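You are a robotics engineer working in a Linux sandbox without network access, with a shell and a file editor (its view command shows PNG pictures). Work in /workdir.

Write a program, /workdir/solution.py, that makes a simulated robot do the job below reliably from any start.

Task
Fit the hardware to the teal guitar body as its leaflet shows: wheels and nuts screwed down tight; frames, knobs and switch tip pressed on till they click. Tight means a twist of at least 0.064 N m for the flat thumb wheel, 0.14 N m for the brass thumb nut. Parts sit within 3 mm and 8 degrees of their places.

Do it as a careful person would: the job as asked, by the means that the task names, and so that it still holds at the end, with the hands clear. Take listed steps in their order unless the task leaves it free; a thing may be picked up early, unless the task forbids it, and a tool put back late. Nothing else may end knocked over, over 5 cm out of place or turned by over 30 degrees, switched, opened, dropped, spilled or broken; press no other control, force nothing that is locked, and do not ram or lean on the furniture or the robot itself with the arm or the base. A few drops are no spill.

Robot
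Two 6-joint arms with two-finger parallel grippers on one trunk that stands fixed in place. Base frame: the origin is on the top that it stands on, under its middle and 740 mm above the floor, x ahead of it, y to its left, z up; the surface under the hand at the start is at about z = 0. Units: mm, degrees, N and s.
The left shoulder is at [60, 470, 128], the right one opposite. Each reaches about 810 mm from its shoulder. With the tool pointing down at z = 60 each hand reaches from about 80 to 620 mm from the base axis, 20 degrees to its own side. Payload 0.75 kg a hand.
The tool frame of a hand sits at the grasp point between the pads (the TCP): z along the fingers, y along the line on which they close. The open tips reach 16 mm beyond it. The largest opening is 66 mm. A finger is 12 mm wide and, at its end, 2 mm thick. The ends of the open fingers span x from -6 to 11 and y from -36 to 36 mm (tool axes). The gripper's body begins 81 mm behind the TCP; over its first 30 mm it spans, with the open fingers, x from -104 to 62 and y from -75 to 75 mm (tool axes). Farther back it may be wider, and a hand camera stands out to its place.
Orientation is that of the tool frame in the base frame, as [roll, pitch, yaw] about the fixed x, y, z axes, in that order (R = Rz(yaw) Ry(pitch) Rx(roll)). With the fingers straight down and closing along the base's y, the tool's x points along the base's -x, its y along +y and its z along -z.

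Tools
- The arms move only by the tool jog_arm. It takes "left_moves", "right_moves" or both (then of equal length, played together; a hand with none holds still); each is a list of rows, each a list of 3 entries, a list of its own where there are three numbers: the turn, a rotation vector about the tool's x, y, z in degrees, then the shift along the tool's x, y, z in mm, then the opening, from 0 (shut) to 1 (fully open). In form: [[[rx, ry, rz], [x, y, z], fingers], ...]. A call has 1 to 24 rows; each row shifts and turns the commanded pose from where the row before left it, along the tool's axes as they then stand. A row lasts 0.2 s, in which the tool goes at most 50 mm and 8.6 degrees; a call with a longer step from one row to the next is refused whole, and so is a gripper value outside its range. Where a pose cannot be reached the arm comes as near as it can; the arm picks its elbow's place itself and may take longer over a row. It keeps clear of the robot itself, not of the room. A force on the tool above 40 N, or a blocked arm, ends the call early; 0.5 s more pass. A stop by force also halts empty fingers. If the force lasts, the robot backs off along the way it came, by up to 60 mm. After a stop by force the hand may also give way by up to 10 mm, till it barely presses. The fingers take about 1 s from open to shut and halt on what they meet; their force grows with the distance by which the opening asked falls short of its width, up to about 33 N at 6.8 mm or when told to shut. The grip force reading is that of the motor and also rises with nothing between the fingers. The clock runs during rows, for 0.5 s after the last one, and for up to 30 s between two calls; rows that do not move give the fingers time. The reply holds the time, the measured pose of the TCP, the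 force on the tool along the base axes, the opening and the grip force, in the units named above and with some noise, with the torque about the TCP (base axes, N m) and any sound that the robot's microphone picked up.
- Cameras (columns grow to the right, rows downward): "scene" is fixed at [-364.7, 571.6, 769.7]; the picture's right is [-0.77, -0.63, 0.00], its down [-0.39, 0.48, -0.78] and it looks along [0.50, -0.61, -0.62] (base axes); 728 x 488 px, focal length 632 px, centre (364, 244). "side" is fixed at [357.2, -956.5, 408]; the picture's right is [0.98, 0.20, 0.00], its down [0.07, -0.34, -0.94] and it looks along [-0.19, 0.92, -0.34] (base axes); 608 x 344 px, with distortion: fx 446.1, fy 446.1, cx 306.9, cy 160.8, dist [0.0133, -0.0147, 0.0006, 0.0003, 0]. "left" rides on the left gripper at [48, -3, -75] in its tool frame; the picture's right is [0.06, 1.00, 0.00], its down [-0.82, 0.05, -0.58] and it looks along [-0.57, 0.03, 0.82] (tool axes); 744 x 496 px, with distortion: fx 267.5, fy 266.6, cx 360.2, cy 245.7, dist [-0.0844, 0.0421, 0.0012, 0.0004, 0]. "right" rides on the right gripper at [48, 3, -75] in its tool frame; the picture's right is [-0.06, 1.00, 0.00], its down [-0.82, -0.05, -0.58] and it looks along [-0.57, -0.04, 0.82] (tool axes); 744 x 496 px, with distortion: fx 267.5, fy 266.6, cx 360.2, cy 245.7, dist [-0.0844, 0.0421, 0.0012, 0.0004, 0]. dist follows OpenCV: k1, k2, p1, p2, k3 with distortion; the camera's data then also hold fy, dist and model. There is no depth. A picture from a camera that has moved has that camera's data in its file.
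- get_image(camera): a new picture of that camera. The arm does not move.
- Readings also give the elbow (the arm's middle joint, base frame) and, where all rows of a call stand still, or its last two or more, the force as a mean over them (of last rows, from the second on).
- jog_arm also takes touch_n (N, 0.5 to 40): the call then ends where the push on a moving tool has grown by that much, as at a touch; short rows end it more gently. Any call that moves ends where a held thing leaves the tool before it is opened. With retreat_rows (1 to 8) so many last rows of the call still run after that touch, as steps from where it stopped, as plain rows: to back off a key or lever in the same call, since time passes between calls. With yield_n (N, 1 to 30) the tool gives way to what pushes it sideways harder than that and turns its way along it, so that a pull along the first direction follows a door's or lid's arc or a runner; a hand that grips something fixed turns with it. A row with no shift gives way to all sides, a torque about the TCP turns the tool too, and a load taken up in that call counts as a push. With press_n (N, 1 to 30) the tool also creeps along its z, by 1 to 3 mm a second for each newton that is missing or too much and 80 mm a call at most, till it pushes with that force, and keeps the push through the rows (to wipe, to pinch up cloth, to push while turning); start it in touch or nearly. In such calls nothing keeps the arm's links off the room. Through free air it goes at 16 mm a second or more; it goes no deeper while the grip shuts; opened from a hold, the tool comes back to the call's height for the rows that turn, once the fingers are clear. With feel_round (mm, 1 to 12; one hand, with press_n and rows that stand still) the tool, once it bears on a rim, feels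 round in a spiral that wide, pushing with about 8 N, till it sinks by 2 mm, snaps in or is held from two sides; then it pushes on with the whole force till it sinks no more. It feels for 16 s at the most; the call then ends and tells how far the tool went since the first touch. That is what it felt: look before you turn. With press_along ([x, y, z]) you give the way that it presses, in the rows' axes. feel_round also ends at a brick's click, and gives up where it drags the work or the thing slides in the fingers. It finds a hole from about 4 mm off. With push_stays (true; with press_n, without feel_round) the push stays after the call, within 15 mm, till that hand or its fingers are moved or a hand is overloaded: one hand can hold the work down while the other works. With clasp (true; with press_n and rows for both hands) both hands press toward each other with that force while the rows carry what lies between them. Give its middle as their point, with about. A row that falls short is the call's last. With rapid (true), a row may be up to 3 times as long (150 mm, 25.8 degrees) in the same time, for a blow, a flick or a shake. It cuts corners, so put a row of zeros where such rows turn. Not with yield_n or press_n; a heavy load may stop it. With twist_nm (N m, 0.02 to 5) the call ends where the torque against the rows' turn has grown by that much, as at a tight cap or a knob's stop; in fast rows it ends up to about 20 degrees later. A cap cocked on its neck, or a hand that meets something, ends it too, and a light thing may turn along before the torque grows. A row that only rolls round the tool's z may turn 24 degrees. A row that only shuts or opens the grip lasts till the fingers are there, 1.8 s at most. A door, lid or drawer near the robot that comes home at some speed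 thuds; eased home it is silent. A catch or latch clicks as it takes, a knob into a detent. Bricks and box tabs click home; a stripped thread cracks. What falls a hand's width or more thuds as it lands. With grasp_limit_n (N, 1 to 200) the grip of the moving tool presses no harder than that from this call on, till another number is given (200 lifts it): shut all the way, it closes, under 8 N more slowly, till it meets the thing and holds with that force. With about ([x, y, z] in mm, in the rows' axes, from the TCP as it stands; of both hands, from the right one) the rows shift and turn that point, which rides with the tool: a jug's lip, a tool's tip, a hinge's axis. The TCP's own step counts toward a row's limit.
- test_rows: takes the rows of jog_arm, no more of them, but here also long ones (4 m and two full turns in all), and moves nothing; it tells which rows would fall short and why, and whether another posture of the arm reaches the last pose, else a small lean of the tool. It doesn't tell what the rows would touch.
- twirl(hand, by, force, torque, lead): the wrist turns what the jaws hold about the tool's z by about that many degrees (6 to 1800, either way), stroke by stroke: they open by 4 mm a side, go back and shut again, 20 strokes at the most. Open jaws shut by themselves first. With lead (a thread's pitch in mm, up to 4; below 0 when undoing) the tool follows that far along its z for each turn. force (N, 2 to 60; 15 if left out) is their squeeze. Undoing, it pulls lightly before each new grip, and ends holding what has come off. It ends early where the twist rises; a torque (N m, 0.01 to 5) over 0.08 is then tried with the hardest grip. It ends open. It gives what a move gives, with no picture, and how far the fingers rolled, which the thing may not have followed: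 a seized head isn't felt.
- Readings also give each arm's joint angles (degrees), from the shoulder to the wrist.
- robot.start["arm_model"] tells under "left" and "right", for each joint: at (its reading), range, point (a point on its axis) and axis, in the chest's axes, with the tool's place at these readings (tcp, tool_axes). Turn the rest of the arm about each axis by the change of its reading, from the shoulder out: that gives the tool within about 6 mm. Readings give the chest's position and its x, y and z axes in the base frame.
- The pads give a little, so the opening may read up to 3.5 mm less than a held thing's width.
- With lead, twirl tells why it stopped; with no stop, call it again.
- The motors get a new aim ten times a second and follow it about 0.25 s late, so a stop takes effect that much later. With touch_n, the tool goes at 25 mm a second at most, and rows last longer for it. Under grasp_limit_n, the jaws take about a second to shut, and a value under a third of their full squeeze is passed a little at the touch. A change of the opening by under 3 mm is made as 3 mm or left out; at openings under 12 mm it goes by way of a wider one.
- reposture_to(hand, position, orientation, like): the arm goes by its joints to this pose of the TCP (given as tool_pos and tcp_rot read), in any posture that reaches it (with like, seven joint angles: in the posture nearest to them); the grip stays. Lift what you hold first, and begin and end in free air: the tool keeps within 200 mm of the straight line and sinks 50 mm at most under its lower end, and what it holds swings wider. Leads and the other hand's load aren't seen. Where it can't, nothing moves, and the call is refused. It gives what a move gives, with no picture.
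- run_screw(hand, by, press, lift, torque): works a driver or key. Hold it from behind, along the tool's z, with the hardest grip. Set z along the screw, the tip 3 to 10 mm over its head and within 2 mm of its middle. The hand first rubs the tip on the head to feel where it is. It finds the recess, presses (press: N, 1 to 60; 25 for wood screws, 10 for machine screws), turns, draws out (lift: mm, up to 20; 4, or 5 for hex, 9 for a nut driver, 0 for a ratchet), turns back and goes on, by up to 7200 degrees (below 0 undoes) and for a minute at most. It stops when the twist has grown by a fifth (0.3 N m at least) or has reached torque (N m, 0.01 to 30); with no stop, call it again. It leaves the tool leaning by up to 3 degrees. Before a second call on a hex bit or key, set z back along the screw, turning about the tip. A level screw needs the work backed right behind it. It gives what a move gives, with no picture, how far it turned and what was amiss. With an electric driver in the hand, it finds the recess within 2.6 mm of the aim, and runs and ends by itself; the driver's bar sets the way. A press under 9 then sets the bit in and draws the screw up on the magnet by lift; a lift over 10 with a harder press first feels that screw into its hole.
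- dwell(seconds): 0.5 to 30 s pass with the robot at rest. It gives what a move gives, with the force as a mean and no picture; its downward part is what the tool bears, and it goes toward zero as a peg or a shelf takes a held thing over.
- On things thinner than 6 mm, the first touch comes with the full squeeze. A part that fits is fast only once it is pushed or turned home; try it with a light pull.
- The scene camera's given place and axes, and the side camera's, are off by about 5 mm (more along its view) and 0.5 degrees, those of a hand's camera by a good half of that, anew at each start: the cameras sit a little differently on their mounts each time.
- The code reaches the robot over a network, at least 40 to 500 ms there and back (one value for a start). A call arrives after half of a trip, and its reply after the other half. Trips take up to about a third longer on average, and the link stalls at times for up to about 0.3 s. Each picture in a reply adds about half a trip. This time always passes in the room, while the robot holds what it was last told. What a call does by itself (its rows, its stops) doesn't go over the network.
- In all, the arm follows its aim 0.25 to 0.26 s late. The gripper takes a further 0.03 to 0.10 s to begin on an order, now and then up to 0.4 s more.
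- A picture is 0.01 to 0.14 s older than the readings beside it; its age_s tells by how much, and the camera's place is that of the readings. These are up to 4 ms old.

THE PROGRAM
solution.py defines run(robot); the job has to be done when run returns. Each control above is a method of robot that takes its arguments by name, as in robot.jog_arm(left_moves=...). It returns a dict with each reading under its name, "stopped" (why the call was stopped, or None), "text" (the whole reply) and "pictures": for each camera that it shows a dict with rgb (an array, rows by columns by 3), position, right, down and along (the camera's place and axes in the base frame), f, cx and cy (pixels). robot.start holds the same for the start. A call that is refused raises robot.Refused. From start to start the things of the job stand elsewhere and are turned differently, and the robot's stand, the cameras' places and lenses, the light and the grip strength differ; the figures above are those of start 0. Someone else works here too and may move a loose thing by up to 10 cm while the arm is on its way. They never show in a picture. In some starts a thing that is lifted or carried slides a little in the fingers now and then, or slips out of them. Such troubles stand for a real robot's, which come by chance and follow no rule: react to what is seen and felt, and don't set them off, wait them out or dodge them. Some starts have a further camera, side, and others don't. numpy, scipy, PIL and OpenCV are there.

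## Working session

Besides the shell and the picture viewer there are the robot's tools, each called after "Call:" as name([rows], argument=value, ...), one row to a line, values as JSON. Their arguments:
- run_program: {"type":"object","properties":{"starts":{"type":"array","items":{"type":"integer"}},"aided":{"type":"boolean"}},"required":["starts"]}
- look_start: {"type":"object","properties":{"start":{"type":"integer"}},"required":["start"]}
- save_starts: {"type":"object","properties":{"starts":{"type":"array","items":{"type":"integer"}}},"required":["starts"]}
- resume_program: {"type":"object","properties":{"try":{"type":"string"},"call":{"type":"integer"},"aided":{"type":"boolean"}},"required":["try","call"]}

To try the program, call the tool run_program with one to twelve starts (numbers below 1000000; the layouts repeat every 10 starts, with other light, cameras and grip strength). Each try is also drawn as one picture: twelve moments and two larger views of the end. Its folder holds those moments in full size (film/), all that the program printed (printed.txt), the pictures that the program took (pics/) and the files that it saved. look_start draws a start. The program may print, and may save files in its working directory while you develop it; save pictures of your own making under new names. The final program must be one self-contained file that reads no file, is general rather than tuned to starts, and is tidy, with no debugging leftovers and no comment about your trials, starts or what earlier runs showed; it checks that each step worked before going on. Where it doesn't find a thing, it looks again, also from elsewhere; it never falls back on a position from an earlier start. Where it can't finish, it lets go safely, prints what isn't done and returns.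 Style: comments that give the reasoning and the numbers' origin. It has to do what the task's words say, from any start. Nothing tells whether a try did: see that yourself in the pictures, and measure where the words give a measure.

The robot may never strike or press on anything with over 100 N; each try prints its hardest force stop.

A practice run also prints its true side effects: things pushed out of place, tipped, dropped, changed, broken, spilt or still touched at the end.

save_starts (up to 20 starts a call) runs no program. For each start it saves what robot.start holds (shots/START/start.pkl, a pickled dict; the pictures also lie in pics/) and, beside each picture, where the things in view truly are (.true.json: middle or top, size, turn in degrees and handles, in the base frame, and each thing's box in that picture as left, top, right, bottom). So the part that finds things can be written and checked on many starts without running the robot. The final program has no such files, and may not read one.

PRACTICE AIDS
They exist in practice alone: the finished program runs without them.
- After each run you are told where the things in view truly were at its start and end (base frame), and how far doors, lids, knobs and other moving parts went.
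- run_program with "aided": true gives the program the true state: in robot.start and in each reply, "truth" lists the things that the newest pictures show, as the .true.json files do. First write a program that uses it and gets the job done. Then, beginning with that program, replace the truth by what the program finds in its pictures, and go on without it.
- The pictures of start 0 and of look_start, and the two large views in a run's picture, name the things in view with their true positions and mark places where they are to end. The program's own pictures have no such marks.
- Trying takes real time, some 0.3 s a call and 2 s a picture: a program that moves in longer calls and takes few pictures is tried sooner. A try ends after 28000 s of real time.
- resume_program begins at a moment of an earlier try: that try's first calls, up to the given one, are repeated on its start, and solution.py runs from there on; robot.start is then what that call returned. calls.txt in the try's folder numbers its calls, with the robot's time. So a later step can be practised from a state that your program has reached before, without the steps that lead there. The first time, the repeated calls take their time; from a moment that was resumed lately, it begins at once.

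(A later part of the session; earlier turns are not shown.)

```bash
cd /workdir; cat src/5_arm.py
```

```text
# ---------------------------------------------------------------- arms

# Link lengths and joint ranges are those of robot.start["arm_model"].  The first joint's range
# is narrower: test_rows reports the robot's own body in the way beyond 76 degrees.
UPPER_ARM, ELBOW_OFFSET, FOREARM, HAND = 300.0, 59.55, 300.0, 199.7
JOINT_AXES = (2, 1, 1, 0, 1, 0)
JOINT_RANGES = np.array([(-76, -104, 14, -175, 5, -175), (76, 70, 178, 175, 126, 175)]) * DEG
LINKS = [np.eye(4), np.eye(4), shift(ELBOW_OFFSET, 0, UPPER_ARM) @ turn(1, -np.pi / 2),
         shift(FOREARM), np.eye(4), np.eye(4)]
FLANGE = shift(HAND) @ turn(1, np.pi / 2)
# Friction lets each joint trail its aim by about this much (measured by turning back).
FRICTION = np.array([0.25, 0.5, 0.45, 0.15, 0.2, 0.2]) * DEG
# Motor torque for each radian that a joint trails its aim, in N mm (from the force readings).
STIFFNESS = np.array([43, 265, 227, 10.4, 37, 10.4]) * 1000
FULL_OPENING = 66.0
PAD = np.array([3.0, 0.0, 12.2])   # the middle of the fingertips' gripping faces, in tool axes
SAG = 2.0                          # a hand that is shaken loose settles this far below its aim


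class Trouble(Exception):
    """A step did not work; the message says what was seen or felt."""


class NoWay(Trouble):
    """The hand cannot get to where it is wanted; nothing has moved."""


def between(A, B, count):
    """Poses on the straight way from A to B, without A."""
    spin = to_vector(inv(A) @ B)[3:]
    return [pose((A @ from_vector(np.r_[0, 0, 0, s * spin]))[:3, :3],
                 A[:3, 3] + s * (B[:3, 3] - A[:3, 3])) for s in np.arange(1, count + 1) / count]


class Arm:
    """One arm with its camera.

    The motors' readings are off from the true angles by offsets, which the Survey finds.
    Poses that go in and out of this class are true ones.  q holds the angles as read, and
    aim the angles of the commanded pose, which no reading tells and which is kept track of.
    """

    def __init__(self, robot, side):
        self.robot, self.side = robot, side
        start = robot.start
        self.shoulder = np.add(start["arm_model"][side]["point"][1], start["chest position"])
        self.offsets = np.zeros(6)
        self.opening, self.sounds = FULL_OPENING, []
        self.take_readings(robot.dwell(seconds=0.5))
        self.aim = self.q
        self.mount = self.told_mount = inv(self.tool) @ Picture(self.snap()).told

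    def frames(self, q):
        """The frames of the six joints, then the tool's."""
        frames = [shift(*self.shoulder)]
        for link, axis, angle in zip(LINKS, JOINT_AXES, q):
            frames.append(frames[-1] @ link @ turn(axis, angle))
        return frames[1:] + [frames[-1] @ FLANGE]

    def forward(self, q):
        return self.frames(q)[-1]

    def inverse(self, T):
        """Joint angles with the elbow up, for a pose or an array of poses.

        Beyond its reach the arm is stretched toward the pose, with the elbow out of its range.
        """
        x, y, z, tool = (T[..., :3, i] for i in range(4))
        wrist = tool - HAND * z - self.shoulder
        upper, bend = np.hypot(UPPER_ARM, ELBOW_OFFSET), np.arctan2(ELBOW_OFFSET, UPPER_ARM)
        d = np.clip(norm(wrist, axis=-1), 10, upper + FOREARM - 1e-6)
        at_shoulder = np.arccos((upper ** 2 + d ** 2 - FOREARM ** 2) / (2 * upper * d))
        at_elbow = np.arccos((upper ** 2 + FOREARM ** 2 - d ** 2) / (2 * upper * FOREARM))
        q1 = np.arctan2(wrist[..., 1], wrist[..., 0])
        q2 = np.arctan2(norm(wrist[..., :2], axis=-1), wrist[..., 2]) - at_shoulder - bend
        q3 = np.pi - at_elbow + bend
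        dip = q2 + q3 - np.pi / 2
        ahead = np.stack([np.cos(q1) * np.cos(dip), np.sin(q1) * np.cos(dip), -np.sin(dip)], -1)
        aside = np.stack([-np.sin(q1), np.cos(q1), 0 * q1], -1)
        under = np.cross(aside, ahead)
        return np.stack([q1, q2, q3, np.arctan2((aside * z).sum(-1), (under * z).sum(-1)),
                         np.arccos((ahead * z).sum(-1).clip(-1, 1)),
                         np.arctan2((ahead * y).sum(-1), -(ahead * x).sum(-1))], -1)

    def angles(self, T):
        """The readings at which the tool is truly at T."""
        return self.inverse(T) - self.offsets

    def reaches(self, T, margin=1 * DEG):
        q = self.angles(T)
        return np.all((q > JOINT_RANGES[0] + margin) & (q < JOINT_RANGES[1] - margin), axis=-1)

    @property
    def tool(self):
        return self.forward(self.q + self.offsets)

    def take_readings(self, reply):
        read = {key[len(self.side) + 1:]: value for key, value in reply.items()
                if key.startswith(self.side + "_")}
        rotation = Rotation.from_euler("xyz", read["tcp_rot"], degrees=True).as_matrix()
        self.q = self.inverse(pose(rotation, read["tool_pos"]))
        self.width = read["width"]
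        self.force = np.array(read.get("mean force", read["force"]))
        self.twist = -np.dot(read["moment"], rotation[:, 2])
        self.stopped = reply["stopped"]
        self.sounds += [str(reply["heard"])] if reply.get("heard") else []

    def rows(self, aims):
        """Rows that take the commanded pose from the first of these angles through the others."""
        poses = [self.forward(aim) for aim in aims]
        steps = [to_vector(inv(A) @ B) for A, B in zip(poses, poses[1:])]
        return [[list(s[3:] / DEG), list(s[:3]), self.opening / FULL_OPENING] for s in steps]

    def send(self, rows, aim, **options):
        """One call, which ends at aim unless it is stopped; a stop that was not asked for raises."""
        try:
            reply = self.robot.jog_arm(**{self.side + "_moves": rows}, **options)
        except self.robot.Refused as refusal:
            raise Trouble(f"a move was refused ({refusal})") from None
        self.take_readings(reply)
        self.aim = self.q if self.stopped else aim
        if self.stopped and (set(options) <= {"about"} or "left the tool" in self.stopped):
            raise Trouble(self.stopped.split(";")[0])
        if "out of reach" in reply["text"]:
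            self.reset()
            raise Trouble("the arm cannot get there")

    def reset(self):
        """Command the pose that the arm has, when it is no longer known what is commanded."""
        T = self.forward(self.q)
        orientation = Rotation.from_matrix(T[:3, :3]).as_euler("xyz", degrees=True)
        before = self.tool   #D
        try:
            self.take_readings(self.robot.reposture_to(
                hand=self.side, position=list(T[:3, 3]), orientation=list(orientation),
                like=list(np.insert(self.q / DEG, 2, 0))))
        except self.robot.Refused:
            self.send(self.rows([self.aim] * 9), self.aim, yield_n=1)
        note('reset', self.miss(before), self.force)   #D
        self.aim = self.q

    def split(self, a, b, pace):
        """Even steps from the angles a to b, of at most pace mm and 7.5 degrees at the tool."""
        rows = np.array([row[:2] for row in self.rows(np.linspace(a, b, 2 + int(np.abs(b - a).max() * 6)))])
        count = len(rows) * (norm(rows, axis=2) / (7.5, pace)).max()
        return list(np.linspace(a, b, int(count) + 2)[1:])

    def play(self, aims, rest=1, pace=42.0):
        steps = [self.aim]
        for aim in aims:
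            steps += self.split(steps[-1], aim, pace)
        steps += steps[-1:] * rest
        for first in range(0, len(steps) - 1, 24):
            piece = steps[first:first + 25]
            self.send(self.rows(piece), piece[-1])

    def follow(self, poses, touching=False, pace=42.0):
        """Go through the poses, with all joints turning evenly from one to the next.

        A joint that turns back stands still till its aim has crossed the friction, so the
        aim is put ahead of it; only by a part for small turns, or the arm hunts to and fro.
        """
        aims, q, lead = [], self.q, self.aim - self.q
        for goal in map(self.angles, poses):
            lead = np.clip(lead + 2 * (goal - q), -FRICTION, FRICTION)
            aims.append(goal + lead)
            q = goal
        self.play(aims, pace=pace)
        if not touching:
            # In free air no joint trails by more than its friction, which corrects the record.
            resting = np.clip(self.aim - self.q, -FRICTION, FRICTION)
            self.aim = self.q + np.where(np.abs(lead) < FRICTION, resting, lead)

    def line(self, T, pace=20.0, start=None):
        start = self.tool if start is None else start
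        return between(start, T, int(norm(T[:3, 3] - start[:3, 3]) / pace) + 1)

    def move(self, T, pace=20.0, touching=False):
        self.follow(self.line(T, pace), touching)

    def miss(self, T):
        """Where the fingertips are, from where they would be at T (base axes)."""
        return apply(self.tool, PAD) - apply(T, PAD)

    def ease(self, T, heights=(14, 7, 0), tolerance=1.3, run_up=16):
        """Come down to T in steps.

        A joint at rest breaks loose with a jump of 0.2 to 0.4 degrees, so nudging to and fro
        is no use.  Steps in one direction keep the joints sliding, each makes up for the
        last one's miss, and a poor landing is tried again from above.
        """
        for height in heights:
            self.move(shift(z=height) @ T)
            if self.miss(T)[2] > height + 3 and self.force[2] > 8:
                raise Trouble("the hand met something on its way down")
        for slack in (0, 0.3, 0.6):
            if norm(self.miss(T)) < tolerance + slack:
                break
            self.follow([shift(z=run_up * h) @ T for h in (0.5, 1, 1, 0.67, 0.33, 0)])

    def levers(self, T):
        """How the fingertips move for a turn of each joint (one row for each)."""
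        frames = np.array(self.frames(self.inverse(T)))
        return np.cross(frames[range(6), :3, JOINT_AXES], apply(T, PAD) - frames[:6, :3, 3])

    def push(self, T, force):
        """Bear straight down with this force on what holds the fingertips at about T.

        The joints are unequally soft, so a pose commanded straight below would also push
        sideways, hard enough to slide the guitar.  Here each joint gets just its own share.
        """
        lead = -force * self.levers(T)[:, 2] / STIFFNESS
        self.play([self.angles(shift(z=SAG) @ T) + lead + np.clip(lead, -FRICTION, FRICTION)], rest=3, pace=6)

    def relax(self):
        """Aim at where the arm is, so that it neither pushes nor springs when the fingers open."""
        self.play([self.angles(shift(z=SAG) @ self.tool)], pace=10)

    def lower(self, T, depth):
        """Sink along the vertical through T, to depth below it or till the hand bears on something.

        Returns how far below T it got.  A step is so short that it makes 9 N if it is blocked.
        """
        levers = self.levers(T)
        step = np.clip(9 / norm(inv(levers.T @ (levers / STIFFNESS[:, None]))[:, 2]), 2.5, 7)
        sunk = -self.miss(T)[2]
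        while sunk < depth:
            before = sunk
            # Friction can swallow a step or a push, so they grow till the reading shows that the
            # hand bears.  Only then is it a push, which in free air would swing the hand aside.
            for steps in (1, 1.7, 2.4):
                self.move(shift(z=-before - steps * step) @ T, touching=True)
                if -self.miss(T)[2] > before + step / 2 or self.force[2] > 5:
                    break
            for force in (7, 10, 13):
                if -self.miss(T)[2] > before + step / 2 or (force > 7 and self.force[2] > 6.5):
                    break
                self.push(self.tool, force)
            sunk = -self.miss(T)[2]
            note('    lower %.1f' % step, self.miss(T), self.force)   #D
            if sunk < before + 1.2 or norm(self.miss(T)[:2]) > 4:   # it rests, or it slides off something
                break
            if sunk > 2:
                T = shift(*self.miss(T)[:2]) @ T
        return sunk

    def feel(self):
        """Rub a held part round on the rim that it rests on, so that it finds the hole."""
        self.send(self.rows([self.aim] * 11), self.aim, press_n=5, feel_round=3,
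                  press_along=list(-self.tool[2, :3]))
        if not self.stopped:    # a search that runs out leaves the command a centimetre off
            self.reset()

    def roll(self, angle, x, **options):
        """Turn about the line along the fingers that lies at this tool x; False if stopped."""
        count = int(abs(angle) / (24 * DEG)) + 1
        rows = [[[0, 0, step / DEG], [0, 0, 0], self.opening / FULL_OPENING]
                for step in [angle / count] * count + [0]]
        aim = self.inverse(self.forward(self.aim) @ shift(x) @ turn(2, angle) @ shift(-x))
        self.send(rows, aim, about=[x, 0, 0], **options)
        return not self.stopped

    def set_fingers(self, opening):
        self.opening = float(np.clip(opening, 0, FULL_OPENING))
        self.play([], rest=2 + int(abs(self.opening - self.width) / 12))

    def allows(self, T):
        """Whether the arm can come down to T, and a little farther, without meeting the robot itself."""
        over = shift(z=30) @ T
        way = [self.aim, *np.linspace(self.angles(shift(z=20) @ self.tool), self.angles(over), 12),
               self.angles(shift(z=-5) @ T)]
        return "robot's" not in self.robot.test_rows(**{self.side + "_moves": self.rows(way)})["text"]

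    def snap(self):
        return self.robot.get_image(camera=self.side)["pictures"][self.side]

    def look(self):
        picture = Picture(self.snap())
        picture.arm, picture.q = self, self.inverse(picture.told @ inv(self.told_mount))
        self.locate(picture)
        picture.mask_fingers(self.mount, self.width)
        return picture

    def locate(self, picture):
        picture.tool = self.forward(picture.q + self.offsets)
        picture.camera = picture.tool @ self.mount


class Survey:
    """The body's pose and both arms' joint offsets, from all pictures of the body so far."""

    # Doubts before any picture: the body lies level on its mat; the readings are some degrees off.
    BODY_DOUBT = [100, 100, 1.0, 0.05 * DEG, 0.05 * DEG, 1]
    OFFSET_DOUBT = [1.5 * DEG] * 6
    # What constant offsets leave unexplained in a picture's pose.
    SCATTER = np.diag(np.square([0.3] * 3 + [0.1 * DEG] * 3))

    def __init__(self, arms, body):
        self.arms, self.body, self.sights = arms, body, []

    def add(self, arm, picture, found):
        """Take in a fit of the body, made with the body as its pivot."""
        weight = inv(inv(found.information + 1e-6 * np.eye(6)) + self.SCATTER)
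        self.sights.append((arm, picture.q, arm.mount @ inv(picture.camera) @ found.pose, weight))
        for _ in range(2):
            self.improve()

    def improve(self):
        level = standing(*self.body[:2, 3], BODY_HEIGHT, heading(self.body))
        normal = np.diag(1 / np.r_[self.BODY_DOUBT, self.OFFSET_DOUBT * len(self.arms)] ** 2)
        gradient = normal @ np.concatenate([to_vector(inv(level) @ self.body)]
                                           + [arm.offsets for arm in self.arms])
        to_body = inv(self.body)
        for arm, q, seen, weight in self.sights:
            frames = to_body @ np.array(arm.frames(q + arm.offsets))
            axes, first = frames[range(6), :3, JOINT_AXES], 6 + 6 * self.arms.index(arm)
            J = np.zeros((6, len(normal)))
            J[:, :6] = -np.eye(6)
            J[:, first:first + 6] = np.c_[np.cross(frames[:6, :3, 3], axes), axes].T
            normal += J.T @ weight @ J
            gradient += J.T @ weight @ to_vector(frames[6] @ seen)
        step = -np.linalg.solve(normal, gradient).reshape(-1, 6)
        self.body = self.body @ from_vector(step[0])
        for arm, change in zip(self.arms, step[1:]):
            arm.offsets = arm.offsets + change
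```

```bash
cd /workdir; cat src/6_plan.py
```

```text
# ---------------------------------------------------------------- room for the hand

def block(*ranges, step=20):
    axes = [np.linspace(a, b, int((b - a) / step) + 2) for a, b in ranges]
    return np.stack(np.meshgrid(*axes), -1).reshape(-1, 3)


# Behind the fingers (tool axes): their rail, the camera, the housing opposite it, the wrist.
HAND_POINTS = np.vstack([block((-45, 62), (-75, 75), (-111, -81)), block((36, 62), (-15, 15), (-81, -68)),
                         block((-104, -45), (-25, 25), (-111, -84)),
                         block((-125, -45), (-25, 25), (-160, -111), step=28),
                         block((-35, 35), (-35, 35), (-235, -111), step=40)])


def finger_points(opening):
    """The fingers are wedges that widen all round from a tip of 9 by 2 mm."""
    return np.array([(x, side * (opening / 2 + y), 16.2 - s)
                     for s in (0, 4, 9, 15, 22, 30, 40, 52, 66, 82)
                     for x in np.linspace(-1 - 0.36 * s, 8 + 0.2 * s, 3)
                     for y in (0.1 * s, min(1.9 + 0.457 * s, 34)) for side in (-1, 1)])


def corner_points(shape):
    return np.vstack([rim[0] for solid in shape.solids for rim in (solid.top, solid.foot)])


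def underside(kind, T):
    return apply(T, corner_points(kind.shape))[:, 2].min()


def middle(kind, T):
    return apply(T, (0, 0, kind.height / 2))


def columns(shape, T):
    """Height and plan outline of each of a shape's solids."""
    solids = [apply(T, np.vstack([solid.top[0], solid.foot[0]])) for solid in shape.solids]
    return [(p[:, 2].max(), cv2.convexHull(p[:, :2].astype(np.float32))[:, 0]) for p in solids]


class Terrain:
    """A height map of all that the hand has to stay above.

    Nothing on the bench overhangs, so from a pose that is clear the way straight up is too.
    """

    CELL, CORNER, SIZE = 2.0, np.array([-300, -900]), (600, 900)

    def __init__(self, columns):
        heights = np.zeros(self.SIZE, np.float32)
        for height, outline in sorted(columns, key=lambda column: column[0]):
            cv2.fillPoly(heights, [self.cells(np.asarray(outline))[:, ::-1].copy()], float(height))
        # Things are grown by 2 mm for the fingers, which the camera guides, and by 10 mm for the rest.
        self.heights, self.near, self.wide = heights, self.grown(heights, 2), self.grown(heights, 10)

    def grown(self, heights, radius):
        n = 2 * int(radius / self.CELL) + 1
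        return cv2.dilate(heights, cv2.getStructuringElement(cv2.MORPH_ELLIPSE, (n, n)))

    def cells(self, points):
        cells = np.round((points[..., :2] - self.CORNER) / self.CELL).astype(np.int32)
        return cells.clip(0, np.array(self.SIZE, np.int32) - 1)

    def at(self, heights, points):
        cells = self.cells(np.asarray(points))
        return heights[cells[..., 0], cells[..., 1]]

    def offers(self, floor):
        """A map of where there is something to lie on at this height, give or take 10 mm sideways."""
        return self.grown((np.abs(self.heights - floor) < 2.5).astype(np.uint8), 10) > 0

    def room(self, heights, poses, points):
        """For each of an array of poses, the least height of its points over a map."""
        placed = points @ poses[:, :3, :3].transpose(0, 2, 1) + poses[:, None, :3, 3]
        return (placed[..., 2] - self.at(heights, placed)).min(1)


def raised(poses, heights):
    poses = poses.copy()
    poses[..., 2, 3] += heights
    return poses


def strain(arm, tools, rise=0):
    """How ill each of an array of poses suits the arm; infinite if it, or rise above it, is out of reach.

    Small steps are coarse with the elbow stretched or the wrist straight, and with the elbow
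    folded the hand is close to the arm's own foot.
    """
    q = arm.angles(raised(tools, rise)) / DEG
    cost = ((55 - q[:, 2]).clip(0) / 22) ** 2 + ((35 - q[:, 4]).clip(0) / 15) ** 2
    cost += ((q[:, 2] - 135).clip(0) / 15) ** 2
    cost += (q[:, 5] / 400) ** 2 + ((np.abs(q[:, 0]) - 68).clip(0) / 6) ** 2
    reached = arm.reaches(tools, 3 * DEG) & arm.reaches(raised(tools, rise), 3 * DEG)
    return np.where(reached, cost, np.inf)


def effort(arm, terrain, kind, tools, opening, rise):
    """The cost of working at each of an array of tool poses, and how far to stay above it.

    A slanting hand sees less well from where its camera is, and a crowded one may touch things.
    The fingertips keep 2.5 mm over what a part lies on, as they sink a little on shutting and
    would bear in its stead; a thin part leaves less room for that.
    """
    clearance = min(2.5, (kind.height - 2.5) / 2.6)
    cost, lift = np.full(len(tools), np.inf), np.zeros(len(tools))
    some = (tools[:, 2, 2] < -np.cos(58 * DEG)) & (np.abs(tools[:, 2, 1]) < np.sin(37 * DEG))
    cost[some] = strain(arm, tools[some], rise)
    some = np.isfinite(cost)
    T, fingers = tools[some], finger_points(opening)
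    lift[some] = (clearance - terrain.room(terrain.near, T, fingers)).clip(0)
    crowding = (-1.5 - terrain.room(terrain.wide, T, fingers)).clip(0, 8)
    headroom = terrain.room(terrain.wide, T, HAND_POINTS) + lift[some]
    slant, roll = np.arccos((-T[:, 2, 2]).clip(-1, 1)) / DEG, np.arcsin(T[:, 2, 1]) / DEG
    cost[some] += ((slant / 25) ** 2 + (roll / 10) ** 2 + (-T[:, 2, 0]).clip(0)
                   + lift[some] / 10 + (lift[some] - MOST_LIFT).clip(0) ** 2 + crowding / 8
                   + ((20 - headroom).clip(0) / 12) ** 2 + np.where(headroom < 6, np.inf, 0))
    return cost, lift


@lru_cache(None)
def grips(kind):
    """Tool poses in a part's axes: jaws across its width, at all slants about the closing line."""
    sides = (1, -1) if kind.spins == 1 else (1,)
    return np.array([shift(z=kind.grip) @ turn(2, side * np.pi / 2) @ turn(1, pitch * DEG)
                     @ DOWN @ shift(*-PAD)
                     for side in sides for pitch in range(-180, 180, 5)])


# By how much the jaws are wider than a part: to take it, to let it go, and at the least.
OPEN_GAP, RELEASE_GAP, SHUT_GAP = 14, 9, 3
PICK_RISE = 40      # from this far above its grip the camera finds a part
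HOVERS = (32, 18, 9)   # from these heights over its place the camera guides a held part
MOST_LIFT = 3.5     # any higher than its grip, the pads would hardly cover a part
Holds = namedtuple("Holds", "cost part tool lift")
# A part that lies at start is taken at the tool pose pick, with the jaws open to opening and a
# width of span between them.  purpose is "fit", "regrip" or "shove"; it is put down at goal.
Transfer = namedtuple("Transfer", "cost arm start pick opening span goal purpose")


def holds(arm, terrain, kind, T, gap=OPEN_GAP, rise=PICK_RISE):
    """The ways to hold a part that lies at T: a row for each grip, a column for each of its spins."""
    parts = spun(kind, T)
    tools = parts[None] @ grips(kind)[:, None]
    cost, lift = effort(arm, terrain, kind, tools.reshape(-1, 4, 4), kind.width + gap, rise)
    cost[lift > MOST_LIFT] = np.inf
    return Holds(cost.reshape(len(tools), -1), parts, tools, lift.reshape(len(tools), -1))


def transfer(kind, picks, places, purpose):
    """The best arm and grip, from each arm's holds where the part is and where it is to be."""
    totals = {arm: picks[arm].cost.min(1) + places[arm].cost.min(1) for arm in picks}
    arm = min(totals, key=lambda arm: totals[arm].min())
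    here, there, grip = picks[arm], places[arm], totals[arm].argmin()
    i, j = here.cost[grip].argmin(), there.cost[grip].argmin()
    pick = shift(z=max(here.lift[grip, i], there.lift[grip, j])) @ here.tool[grip, i]
    return Transfer(totals[arm][grip], arm, here.part[i], pick,
                    min(kind.width + OPEN_GAP, FULL_OPENING), kind.width, there.part[j], purpose)


def spun(kind, T):
    """The pose T turned in every way that leaves the part the same."""
    return np.array([T @ turn(2, 2 * np.pi * i / kind.spins) for i in range(kind.spins)])


def lying(kind):
    return shift(z=kind.width / 2) @ turn(0, np.pi / 2) @ shift(z=-kind.height / 2)


def free_spots(terrain, kind):
    """Poses on the bare bench in which a part may be put down for a new grip."""
    yaws = np.arange(0, 2 * np.pi / kind.spins, 30 * DEG)
    rests = [turn(2, yaw) for yaw in yaws]
    if kind.spins == ROUND and kind.height > kind.width / 2:
        rests += [turn(2, yaw) @ lying(kind) for yaw in np.arange(12) * 30 * DEG]
    spots = np.array([shift(x + 330, y) @ rest for x, y in grid((180, 60), (420, 60)) for rest in rests])
    return spots[terrain.room(terrain.wide, spots, corner_points(kind.shape) * 1.3) > -3]


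def plan(arms, bench, part, step):
    """The next transfer of a part toward a step's place: straight there, or to a spot for a new grip."""
    kind, terrain, goal = part.kind, bench.terrain(without=part), bench.seat(step)

    def each(T, *options):
        return {arm: holds(arm, terrain, kind, T, *options) for arm in arms}

    picks, places = each(part.pose), each(goal, SHUT_GAP, step.entry - step.seat + HOVERS[0])
    for arm in arms:
        if step.finish == "screw":   # the hand has to turn about the thread's axis
            places[arm].cost[places[arm].tool[..., 2, 2] > -0.999] = np.inf
        if kind is SWITCH_RING and RING_RACK in bench.racks and part.pose[2, 3] > BOARD + 4:
            # The ribs under the ring reach its rim, and jaws that caught them would lift the whole
            # rack.  They leave the most room for jaws that close across the rack.
            picks[arm].cost[:] += 30 * (picks[arm].tool[..., :3, 1] @ bench.racks[RING_RACK][:3, 0]) ** 2
    stages = None
    for _ in range(30):
        best = transfer(kind, picks, places, "fit")
        if best.cost > DETOUR + 1 and any(np.isfinite(here.cost).any() for here in picks.values()):
            if stages is None:
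                stages = [(spot, each(spot)) for spot in free_spots(terrain, kind)]
            for spot, stops in stages:
                first, second = transfer(kind, picks, stops, "regrip"), transfer(kind, stops, places, "fit")
                # A spot from which it does not go on is still better than none: the next may do.
                total = first.cost + min(second.cost, 40 + norm(spot[:2, 3] - goal[:2, 3]) / 20) + DETOUR
                best = min(best, first._replace(cost=total), key=lambda option: option.cost)
        if not np.isfinite(best.cost) or best.arm.allows(best.pick):
            return best
        # The robot itself is in the way, so all holds within 12 degrees of this one are dropped.
        here = picks[best.arm]
        here.cost[(here.tool[..., :3, :3] * best.pick[:3, :3]).sum((2, 3)) > 1 + 2 * np.cos(12 * DEG)] = np.inf
    return best._replace(cost=np.inf)


def pinches(kind, T):
    """Rough grips on a part, askew or off its middle: their cost, tool poses, opening and span."""
    z = max(apply(T, (0, 0, kind.grip))[2], middle(kind, T)[2])
    pieces = [kind.shape] + [Shape([bar]) for bar in kind.shape.solids if kind is CREAM_FRAME]
    slants = np.array([turn(2, flip) @ turn(1, pitch * DEG) @ DOWN @ shift(*-PAD)
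                       for flip in (0, np.pi) for pitch in range(-55, 56, 5)])
    for piece in pieces:
        centre, size, angle = cv2.minAreaRect(apply(T, corner_points(piece))[:, :2].astype(np.float32))
        for yaw, (length, span) in ((angle, size), (angle + 90, size[::-1])):
            # The pads hold up to some 40 degrees askew; a finger is 14 mm wide where it meets a part.
            for askew in np.array([0, -18, 18, -27, 27, -35, 35]) * DEG:
                opening = span / np.cos(askew) + 14 * abs(np.tan(askew)) + RELEASE_GAP
                for along in (0, -0.25, 0.25) if length > 60 else (0,):
                    if opening <= FULL_OPENING:
                        at = standing(*centre, z, yaw * DEG) @ shift(along * length) @ turn(2, askew)
                        yield 8 * askew ** 2 + 4 * abs(along), at @ slants, opening, span


def plan_shove(arms, bench, part):
    """For a part that no proper grip fits: pinch it and draw it across the bench to a better spot."""
    kind, terrain, start = part.kind, bench.terrain(without=part), part.pose
    options = []
    for price, tools, opening, span in pinches(kind, start):
        for arm in arms:
            cost, lift = effort(arm, terrain, kind, tools, opening, PICK_RISE)
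            options += [Transfer(price + cost[i], arm, start, raised(tools[i], lift[i]), opening, span, None, "shove")
                        for i in np.nonzero(np.isfinite(cost) & (lift < MOST_LIFT))[0]]
    rims, spots = corner_points(kind.shape), []
    for step in grid((140, 20), (140, 20), (0, 1)):
        way = np.array([shift(*s * step) @ start for s in np.linspace(0.15, 1, 18)])
        if (30 < norm(step) < 150 and terrain.room(terrain.near, way, rims).min() > -3
                and terrain.room(terrain.wide, way[-1:], rims)[0] > -3):
            ease = min(holds(arm, terrain, kind, way[-1]).cost.min() for arm in arms)
            spots.append((min(ease, 60 - step[0] / 10) + norm(step) / 50, step))
    for option in sorted(options, key=lambda option: option.cost)[:300:5]:
        for _, step in sorted(spots, key=lambda spot: spot[0]):
            way = np.array([shift(*s * step) @ option.pick for s in np.linspace(0, 1, 12)])
            cost, lift = effort(option.arm, terrain, kind, way, option.opening, PICK_RISE)
            if np.isfinite(cost).all() and lift.max() < MOST_LIFT:
                if option.arm.allows(option.pick):
                    return option._replace(goal=shift(*step) @ start)
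                break
    raise Trouble("it lies where no hand can take it")


DETOUR = 3.0                    # the cost of putting a part down and taking it up again
TRAVEL_HEIGHT = 90              # 20 mm over the tallest of the guitar's hardware
SIGHT = np.array([-0.33, 0, 0.944])   # tool axes; toward the part of the picture that the fingers leave free


def viewpoint(arm, terrain, point, distance, yaw, pitch=0.0):
    """A tool pose from which the camera sees the point, as near as may be to a yaw and pitch."""
    turns = grid((180 * DEG, 15 * DEG), (40 * DEG, 10 * DEG))
    tools = np.array([turn(2, yaw + a) @ turn(1, pitch + b) @ DOWN for a, b in turns])
    tools[:, :3, 3] = point - tools[:, :3, :3] @ (arm.mount[:3, 3] + distance * SIGHT)
    cost = strain(arm, tools) / 4 + ((turns / (40 * DEG, 20 * DEG)) ** 2).sum(1)
    room = terrain.room(terrain.wide, tools, np.vstack([HAND_POINTS, finger_points(arm.opening)]))
    cost[room < 25] = np.inf
    for i in np.argsort(cost)[:12]:
        if np.isfinite(cost[i]) and arm.allows(tools[i]):
            return tools[i]
    raise NoWay("the camera cannot get to see it")


def parking(arm):
    """Out of the other hand's way and clear of the work, near to where the hands start."""
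    return standing(300, 380 * np.sign(arm.shoulder[1]), 220) @ DOWN


def travel(arm, terrain, T, load=np.zeros((0, 3))):
    """Go up, swing over and come down at T.  load has the points of a held part, in tool axes."""
    points = np.vstack([finger_points(arm.opening), load])
    margin = np.array([0, 2, 6, 2, 4, 0]) * DEG

    def overhead(P):
        lack = max(TRAVEL_HEIGHT - apply(P, np.vstack([points, HAND_POINTS]))[:, 2].min(), 0)
        options = raised(np.array([P] * 11), np.linspace(lack, 0, 11))
        return options[np.argmax(np.r_[arm.reaches(options[:-1], margin), True])]

    up, over = overhead(arm.tool), overhead(T)
    first, last, park = arm.inverse(np.array([up, over, parking(arm)]))
    midway = arm.forward((first + last) / 2)
    # Near the leaflet there may be no room for the hand to roll; at its parking place there is.
    aside = [arm.forward(np.r_[park[:5], q[5]]) for q in (first, last)]
    for stops in ([], [shift(z=40) @ midway], [shift(z=90) @ midway], [parking(arm)], aside):
        q = arm.inverse(np.array([up] + stops + [over]))
        way = np.array([arm.forward(p) for a, b in zip(q, q[1:]) for p in np.linspace(a, b, 30)])
        room = np.minimum(terrain.room(terrain.wide, way, points), terrain.room(terrain.wide, way, HAND_POINTS))
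        if room.min() > min(12, room[0] - 1, room[-1] - 1) and all(arm.reaches(P) for P in stops):
            arm.follow(arm.line(up, 30) + stops + [over] + arm.line(T, 30, over))
            return
    raise NoWay("the hand has no clear way")
```

```bash
cd /workdir; cat src/7_find.py
```

```text
# ---------------------------------------------------------------- finding the parts

class Mosaic:
    """The edges of many pictures, laid into a plan of the bench at any height.

    Only edges that truly lie at that height fall on the same spot in all the pictures.
    """

    CELL, BLUR = 1.5, 1.6
    SLANT = 1.2   # tangent of the steepest slant at which a picture is still used

    def __init__(self, pictures):
        self.pictures = pictures
        eyes = np.array([picture.camera[:3, 3] for picture in pictures])
        self.corner = (eyes[:, :2] - eyes[:, 2:]).min(0).clip((-100, -560), None)
        far = (eyes[:, :2] + eyes[:, 2:]).max(0).clip(None, (720, 560))
        self.size = tuple(((far - self.corner) / self.CELL).astype(int))
        cells = np.stack(np.meshgrid(*[np.arange(2, n, 4) for n in self.size], indexing="ij"), -1)
        points = np.dstack([self.corner + cells * self.CELL, np.full(cells.shape[:2], 15)])
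        views = sum(picture.shows(picture.pixels(points)) & self.steep(points - picture.camera[:3, 3])
                    for picture in pictures)
        self.views = cv2.resize(views.astype(np.float32), self.size[::-1]).clip(1, None)

    def steep(self, rays):
        return norm(rays[..., :2], axis=-1) < -self.SLANT * rays[..., 2]

    def draw(self, points, steps, weights, size):
        """Two planes with the length of the edges in each cell, by their doubled direction angle."""
        cells = np.round(points / self.CELL).astype(int)
        inside = np.all((cells >= 0) & (cells < size), axis=1)
        values = (weights * (steps @ (1, 1j)) ** 2 / (norm(steps, axis=1) + 1e-9))[inside]
        index = np.ravel_multi_index(cells[inside].T, size)
        return [np.bincount(index, part, np.prod(size)).reshape(size).astype(np.float32)
                for part in (values.real, values.imag)]

    def plan(self, height):
        ends, weights = [], []
        for picture in self.pictures:
            rays, strength = picture.edge_rays()
            rays, eye = rays @ picture.camera[:3, :3].T, picture.camera[:3, 3]
            steep = self.steep(rays[:, 0])
            ends.append(eye[:2] + rays[steep, :, :2] / rays[steep, :, 2:] * (height - eye[2]))
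            weights.append(strength[steep])
        ends = np.vstack(ends) - self.corner
        planes = self.draw(ends.mean(1), ends[:, 1] - ends[:, 0], np.concatenate(weights), self.size)
        planes = [cv2.GaussianBlur(plane / self.views, (0, 0), self.BLUR / self.CELL) for plane in planes]
        return [plane / (np.hypot(*planes) / 0.4).clip(1) for plane in planes]

    def matches(self, shape, rest, period, allowed, count):
        """The poses at which a shape, lying as in rest but shifted and turned, fits the edges best."""
        points, directions = shape.contour(apply(inv(rest), (0, 0, 1e4)), smallest=8)
        points, directions = apply(rest, points), directions @ rest[:3, :3].T
        height = np.percentile(points[:, 2], 60)
        top = np.abs(points[:, 2] - height) < (3.5 if lean(rest) < 0.1 else 9)
        points, directions = points[top], directions[top]
        across = points[:, :2] / np.abs(points[:, :2]).max(0)
        sides = np.eye(4)[np.c_[across, -across].argmax(1)]
        radius = norm(points[:, :2], axis=1).max()
        half, planes, found = int(radius / self.CELL) + 2, self.plan(height), []
        for yaw in np.arange(0, max(period, 1e-3), min(3.5 / radius, 0.26)):
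            at, along = (apply(turn(2, yaw), a)[:, :2] for a in (points, directions))
            pattern = self.draw(at + half * self.CELL, along, 1 / len(at), (2 * half + 1,) * 2)
            score = sum(cv2.filter2D(a, -1, b, borderType=cv2.BORDER_CONSTANT) for a, b in zip(planes, pattern))
            peaks = np.argwhere((score > 0.1) & (score >= 0.9 * cv2.dilate(score, np.ones((5, 5)))))
            peaks = peaks[allowed(self.corner + peaks * self.CELL)]
            # One long edge can outdo a small part, so the two weakest of its four sides count.
            wanted = (along @ (1, 1j)) ** 2
            uv = (peaks[:, None] + at / self.CELL)[..., ::-1]
            each = lookup(planes[0], uv) * wanted.real + lookup(planes[1], uv) * wanted.imag
            merit = np.sort(each @ sides / sides.sum(0).clip(1), axis=1)[:, :2].mean(1)
            found += [(merit[i], self.corner + peaks[i] * self.CELL, yaw) for i in np.argsort(-merit)[:200]]
        chosen = []
        for merit, at, yaw in sorted(found, key=lambda f: -f[0]):
            # A part on its side looks much the same from either end, so both ends get a chance.
            if len(chosen) < count and all(norm(at - other) > 9 or abs(wrap(yaw - turned)) > 0.45 * period > 1.5
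                                           for other, turned in chosen):
                chosen.append((at, yaw))
        return [standing(*at, 0, yaw) @ rest for at, yaw in chosen]


def shown(picture, shape, T):
    """The share of a shape's edges that a picture can show."""
    points = shape.contour(apply(inv(T), picture.camera[:3, 3]))[0]
    seen = apply(inv(picture.camera) @ T, points)
    return np.mean((seen[:, 2] > 15) & picture.shows(picture.project(seen)))


def appraise(pictures, shape, T, others=()):
    """Fit a shape in each of the nearest pictures that show it: its pose, mean support and the fits."""
    centre = apply(T, corner_points(shape).mean(0))
    near = sorted(pictures, key=lambda picture: norm(picture.camera[:3, 3] - centre))[:8]
    fits = []
    for picture in [picture for picture in near if shown(picture, shape, T) > 0.75][:4]:
        # Away from the guitar, where the arms were surveyed, a picture's pose is some mm off.
        start = search([picture], shape, [T], grid((5, 1), (5, 1), (0, 1)), keep=1)[0]
        fits.append((picture, fit([picture], shape, start, (2, 2, 0.7, 0.01, 0.01, 0.07), (),
                                  (3, 2, 1.5), pivot=shift(*centre))))
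    if not fits:
        return T, 0.0, []
    weights = np.array([f.support for _, f in fits]) + 1e-3
    step = np.average([to_vector(inv(T) @ f.pose) for _, f in fits], 0, weights ** 4)
    return T @ from_vector(step), weights.mean(), fits


def tint(picture, shape, T):
    """A shape's colour against the wood round it, as logarithms: brightness, and blue over red."""
    rims = corner_points(shape)
    centre = rims.mean(0)
    inside = picture.pixels(apply(T, centre + 0.75 * (rims - centre)))
    around = picture.pixels(apply(T, centre) + along_circle(norm(rims - centre, axis=1).max() + 12, 0)[0])
    rgb, wood = (lookup(picture.fine, uv[picture.shows(uv) | ~picture.shows(uv).any()]) + 3
                 for uv in (inside, around))
    rgb = np.log(rgb / np.median(wood, 0))
    return np.percentile(rgb.mean(1), 35), np.median(rgb[:, 2] - rgb[:, 0])


def colour_gap(kind, fits):
    """How unlike the kind a fitted thing looks."""
    if kind.shape is PICKUP:
        # Glare can make a black cover bright, but never over half as bright as its steel poles.
        poles = np.array([points.mean(0) for points, _ in PICKUP.marks])
        cover, steel = ([np.median(lookup(picture.fine, picture.pixels(apply(f.pose, points)))) + 3
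                         for picture, f in fits] for points in (poles * (0, 1, 1), poles))
        return float((np.mean(np.divide(cover, steel)) > 0.7) != (kind is SILVER_PICKUP))
    tints = np.array([tint(picture, kind.shape, f.pose) for picture, f in fits])
    if kind is SWITCH_TIP:
        # Cream lies between the wood (0 to 0.06) and steel (over 0.4).
        return 3 * abs(np.median(tints[:, 1]) - kind.colour[1]) + (tints[:, 0].max() < 0.15)
    # Glare bleaches brass, so the yellowest view counts.
    return (0.3 * abs(tints[:, 0].mean().clip(BLACK[0], SILVER[0]) - kind.colour[0])
            + abs(tints[:, 1].min().clip(-0.3, 0.4) - np.clip(kind.colour[1], -0.3, 0.4)))


def rests(kind, odd):
    """The ways in which a part may lie: its pose, the turn after which it looks the same, its floor.

    The odd ones are on the guitar, on its side, and half on a rack's edge.
    """
    usual, period = np.eye(4), 0 if kind.spins == ROUND else 2 * np.pi / kind.spins
    if kind is SWITCH_TIP:
        usual, period = lying(kind), 2 * np.pi
    if not odd:
        return [(shift(z=z) @ usual, period, min(z, BOARD)) for z in {0, BOARD, BOARD + kind.perch}]
    ways = [(shift(z=BODY_HEIGHT) @ usual, period, BODY_HEIGHT)]
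    if kind.spins == ROUND and kind.height > 5:
        ways += [(shift(z=z) @ lying(kind), 2 * np.pi, z) for z in (0, BOARD, BODY_HEIGHT) if kind is not SWITCH_TIP]
        for angle in (-20, 20) if kind is SWITCH_TIP else (18, 32):
            tipped = turn(0, angle * DEG) @ usual
            ways.append((shift(z=-underside(kind, tipped)) @ tipped, 2 * np.pi, BOARD))
    return ways


def spot(picture, kind, T, reach, floors):
    """Fit a part that lies within reach of the pose T, in a picture from close by.

    floors are the heights of what it may lie on; with more than one it may also be tilted.
    """
    centre, upright = shift(*middle(kind, T)), lean(T) < 8 * DEG
    if kind.spins < ROUND:
        yaws = np.arange(-0.6 * reach, 0.6 * reach + 1, 2)
    else:
        yaws = [0] if upright or reach < 5 else np.arange(0, 360, 15)
    lifts = np.subtract(floors, underside(kind, T)) if reach > 5 else [0]
    poses = [shift(z=z) @ centre @ turn(2, yaw * DEG) @ inv(centre) @ T for yaw in yaws for z in lifts]
    spin = 1e-4 if kind.spins == ROUND and upright else 0.1

    def refit(start, tilt):
        return fit([picture], kind.shape, start, (4, 4, 1.2, tilt, tilt, spin), pivot=shift(*middle(kind, start)))

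    starts = search([picture], kind.shape, poses, grid((reach, 0.8), (reach, 0.8), (0, 1)), keep=5)
    best = max((refit(start, 0.01) for start in starts), key=lambda f: f.support)
    if len(floors) > 1 and best.support < 0.75:
        tilted = max((refit(refit(start, 0.2).pose, 0.2) for start in starts), key=lambda f: f.support)
        return tilted if tilted.support > best.support + 0.15 else best
    return best


def squared(kind, grip):
    """A part's pose in the tool's axes once the jaws have squared it up and centred it."""
    centre, axis = apply(grip, (0, 0, kind.grip)), grip[:3, 2]
    across = grip[:3, 0] * np.sign(grip[1, 0]) if kind.spins < ROUND else (0, 1, 0) - axis[1] * axis
    righting = Rotation.align_vectors([(0, 1, 0)], [across])[0].as_matrix()
    return pose(righting, centre * (1, 0, 1)) @ shift(*-centre) @ grip


def spot_in_hand(pictures, kind, grip):
    """Fit a held part, in the tool's axes.  It can only slide down, or turn about the closing line."""
    down = -pictures[-1].tool[2, :3]
    pads = shift(*PAD) @ turn(1, np.arctan2(down[0], down[2]))
    pictures = [copy(picture) for picture in pictures]
    for picture in pictures:
        picture.camera = picture.arm.mount
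    spread = np.array([0.7, 0.3, 1.6, 0.015, 0.03, 0.1 if kind is PICKGUARD else 0.015])
    near = fit(pictures, kind.shape, grip, spread, pivot=pads)
    if near.support < 0.9:
        poses = [pads @ turn(1, a * DEG) @ inv(pads) @ grip for a in range(-24, 25, 4)]
        far = max((fit(pictures, kind.shape, T, spread * (2, 1, 1, 1, 3, 1), pivot=pads)
                   for T in search(pictures, kind.shape, poses, grid((9, 0.7), (0, 1), (9, 0.7)))),
                  key=lambda f: f.support)
        if far.support > near.support + 0.15:
            return far
    return near


def spot_seated(picture, step, place, others):
    """Fit a part at its place: home, or caught higher up, level or tipped."""
    kind, heights = step.kind, np.arange(0, step.entry - step.seat + 2, 3)
    home = fit([picture], kind.shape, place, (1, 1, 2, 0.04, 0.04, 0.03), others)
    if home.support > 0.9 * kind.clarity:
        return home
    tips = [np.eye(4)] + [turn(axis, angle * DEG) for axis in (0, 1) for angle in (-16, -8, 8, 16)]
    poses = [shift(z=z) @ place @ tip for z in heights for tip in tips]
    caught = max((fit([picture], kind.shape, T, (2, 2, 2, 0.1, 0.1, 0.05), others)
                  for T in search([picture], kind.shape, poses, grid((4, 1), (4, 1), (0, 1)), keep=5)),
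                 key=lambda f: f.support)
    return caught if caught.support > home.support + 0.15 else home


def spot_body(picture, body, others, reach=0):
    """Fit the body near a pose; others are the things that may hide some of it."""
    starts = [body]
    if reach:
        starts += search([picture], BODY, [body @ turn(2, a * DEG) for a in range(-4, 5)],
                         grid((reach, 1), (reach, 1), (0, 1)), blur=1.5, keep=2)
    return max((fit([picture], BODY, T, (3, 3, 2, 0.01, 0.01, 0.02), others, (5, 3, 2, 1.5)) for T in starts),
               key=lambda f: f.support)


def spot_body_roughly(picture, start, others=()):
    return fit([picture], BODY, start, [10] * 3 + [0.07] * 3, others, (16, 12, 8, 5, 3, 2, 1.5))


def disc(radius, at):
    return along_circle(radius, 0, at)[0][:, :2]


class Part:
    def __init__(self, kind, pose):
        self.kind, self.pose = kind, pose


class Bench:
    """What is known to be where."""

    def __init__(self, arms, body):
        self.body, self.loose, self.done, self.racks = body, [], [], {}
        self.phantoms = []   # the parts that seemed to be somewhere from afar, and were not
        # Till the leaflet has been found, all the bench behind the guitar is left alone.
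        self.card, self.card_margin = standing(*apply(body, (175, 60, 0))[:2], 0), 90
        octagon = 110 * np.c_[np.cos((np.arange(8) + 0.5) * np.pi / 4), np.sin((np.arange(8) + 0.5) * np.pi / 4)]
        # The robot's trunk and the arms' feet, and the other jobs that lie left and right of this one.
        self.fixtures = [(75, disc(48, (0, 0))), (500, disc(30, (-15, 0))),
                         (40, rectangle(1000, 400, (300, 675))), (300, rectangle(300, 400, (660, 700))),
                         (100, rectangle(1000, 300, (300, -750)))]
        for arm in arms:
            self.fixtures += [(14, octagon + arm.shoulder[:2]), (300, disc(66, arm.shoulder[:2]))]

    def seat(self, step, body=None):
        return (self.body if body is None else body) @ standing(*step.at, step.seat, step.yaw)

    def fitted(self, body=None, without=None):
        return [(step.kind.shape, self.seat(step, body)) for step in self.done if step is not without]

    def spare(self, kind):
        return [part for part in self.loose if part.kind is kind]

    def slab(self):
        return BODY_HEIGHT, apply(self.body, body_outline(6)[0])[:, :2]

    def terrain(self, without=None, racks=True):
        things = [(BODY, self.body)] + self.fitted()
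        things += [(part.kind.shape, part.pose) for part in self.loose if part is not without]
        things += [(rack if racks else Shape(rack.solids[:1]), T) for rack, T in self.racks.items()]
        found = [column for thing in things for column in columns(*thing)]
        found.append(self.slab())
        # The leaflet leans back as a staircase; behind it stands the wall.
        for depth in range(0, 160, 10):
            strip = rectangle(200 - depth, CARD_WIDTH + 2 * self.card_margin, (100 + depth / 2, 0))
            found.append(((depth + 15) * np.tan(CARD_SLOPE), apply(self.card, np.c_[strip, np.zeros(4)])[:, :2]))
        found.append((500, rectangle(400, 1800, (self.card[0, 3] + 360, 0))))
        return Terrain(self.fixtures + found)

    def find_card(self, pictures):
        starts = [self.card @ turn(2, yaw * DEG) @ turn(1, -CARD_SLOPE) for yaw in np.arange(-9, 10, 1.5)]
        best = max((fit(pictures, CARD, T, (20, 20, 2, 0.003, 0.003, 0.1), pivot=shift(*T[:3, 3]), reaches=(8, 5, 3, 2))
                    for T in search(pictures, CARD, starts, grid((75, 3), (120, 3), (0, 1)), blur=2.5)),
                   key=lambda f: f.support)
        if best.support > 0.35:
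            self.card, self.card_margin = standing(*best.pose[:2, 3], 0, heading(best.pose)), 10

    def floors(self, part):
        """The heights at which a part may lie: at a rack it may be beside it, on its board or perched."""
        floor, terrain = underside(part.kind, part.pose), self.terrain(without=part, racks=False)
        rims = apply(part.pose, corner_points(part.kind.shape))
        heights = [z for z in {0, BOARD, BOARD + part.kind.perch}
                   if terrain.at(terrain.offers(min(z, BOARD)), rims).any() and abs(z - floor) < 9]
        return heights or [floor]

    def missing(self, kind):
        return sum(step.kind is kind and step not in self.done for step in STEPS) - len(self.spare(kind))

    def find_parts(self, pictures):
        """Find the racks in the pictures, and add the missing parts that they show to the loose ones."""
        if not pictures:
            return
        for part in list(self.loose):
            # One that someone has moved, or that a finger has pushed aside, is found anew.
            _, support, fits = appraise(pictures, part.kind.shape, part.pose)
            if len(fits) > 2 and support < 0.55 * part.kind.clarity:
                note('   gone', part.kind.name, fmt(part.pose), round(support / part.kind.clarity, 2))   #D
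                self.loose.remove(part)
        mosaic = Mosaic(pictures)
        for rack in (WHEEL_RACK, RING_RACK):
            self.find_rack(rack, mosaic)
        for odd in (False, True):
            for kind in KINDS:
                if self.missing(kind) > 0:
                    self.find_kind(kind, mosaic, odd)

    def find_rack(self, rack, mosaic):
        terrain = self.terrain(racks=False)
        for T in mosaic.matches(rack, np.eye(4), np.pi, lambda at: terrain.at(terrain.heights, at) < 25, 2):
            T, support, fits = appraise(mosaic.pictures, rack, T)
            note('   rack', fmt(T), round(support, 2), len(fits))   #D
            if support > 0.62 and np.median(terrain.at(terrain.near, apply(T, rack.solids[0].top[0]))) < 10:
                self.racks[rack] = standing(*T[:2, 3], 0, heading(T))
                return

    def taken(self):
        """A map of where a part cannot have its middle, as a post or a known part is there."""
        things = [(BODY, self.body)] + self.fitted() + [(part.kind.shape, part.pose) for part in self.loose]
        parts = Terrain([column for thing in things for column in columns(*thing)])
        return parts.grown(parts.heights, 5) > 0

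    def find_kind(self, kind, mosaic, odd):
        terrain, taken, found = self.terrain(racks=False), self.taken(), []
        for rest, period, floor in rests(kind, odd):
            # A part may be on a rack that has not been found.
            ground = Terrain([self.slab()]) if floor == BODY_HEIGHT else terrain
            allowed = ground.offers(0 if floor == BOARD and len(self.racks) < 2 else floor) & ~taken
            count = 14 if kind is SWITCH_TIP and not odd else 6   # the tip has few edges to stand out by
            for T in mosaic.matches(kind.shape, rest, period, lambda at: terrain.at(allowed, at), count):
                T, support, fits = appraise(mosaic.pictures, kind.shape, T)
                # From afar a true part has three quarters of its clarity or more, other things about 0.6.
                merit = support / kind.clarity - 0.2 * sum(
                    part.kind is kind and norm(middle(kind, T) - middle(kind, part.pose)) < 10
                    for part in self.phantoms)
                if merit > 0.68:
                    gap = colour_gap(kind, fits) if floor < BODY_HEIGHT else 0
                    # At a wrong height the pictures disagree about where it is.
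                    scatter = norm(np.std([middle(kind, f.pose) for _, f in fits], 0))
                    note('   cand', kind.name, fmt(T), round(merit, 2), round(gap, 2), round(scatter, 1), len(fits))   #D
                    found += [(merit - gap / 2 - scatter / 20, T)] if gap < 0.55 else []
        for _, T in sorted(found, key=lambda f: -f[0]):
            rims = apply(T, corner_points(kind.shape))
            if self.missing(kind) > 0 and terrain.at(taken, rims).mean() < 0.5 and not terrain.at(taken, rims.mean(0)):
                self.loose.append(Part(kind, T))
                taken = self.taken()
```

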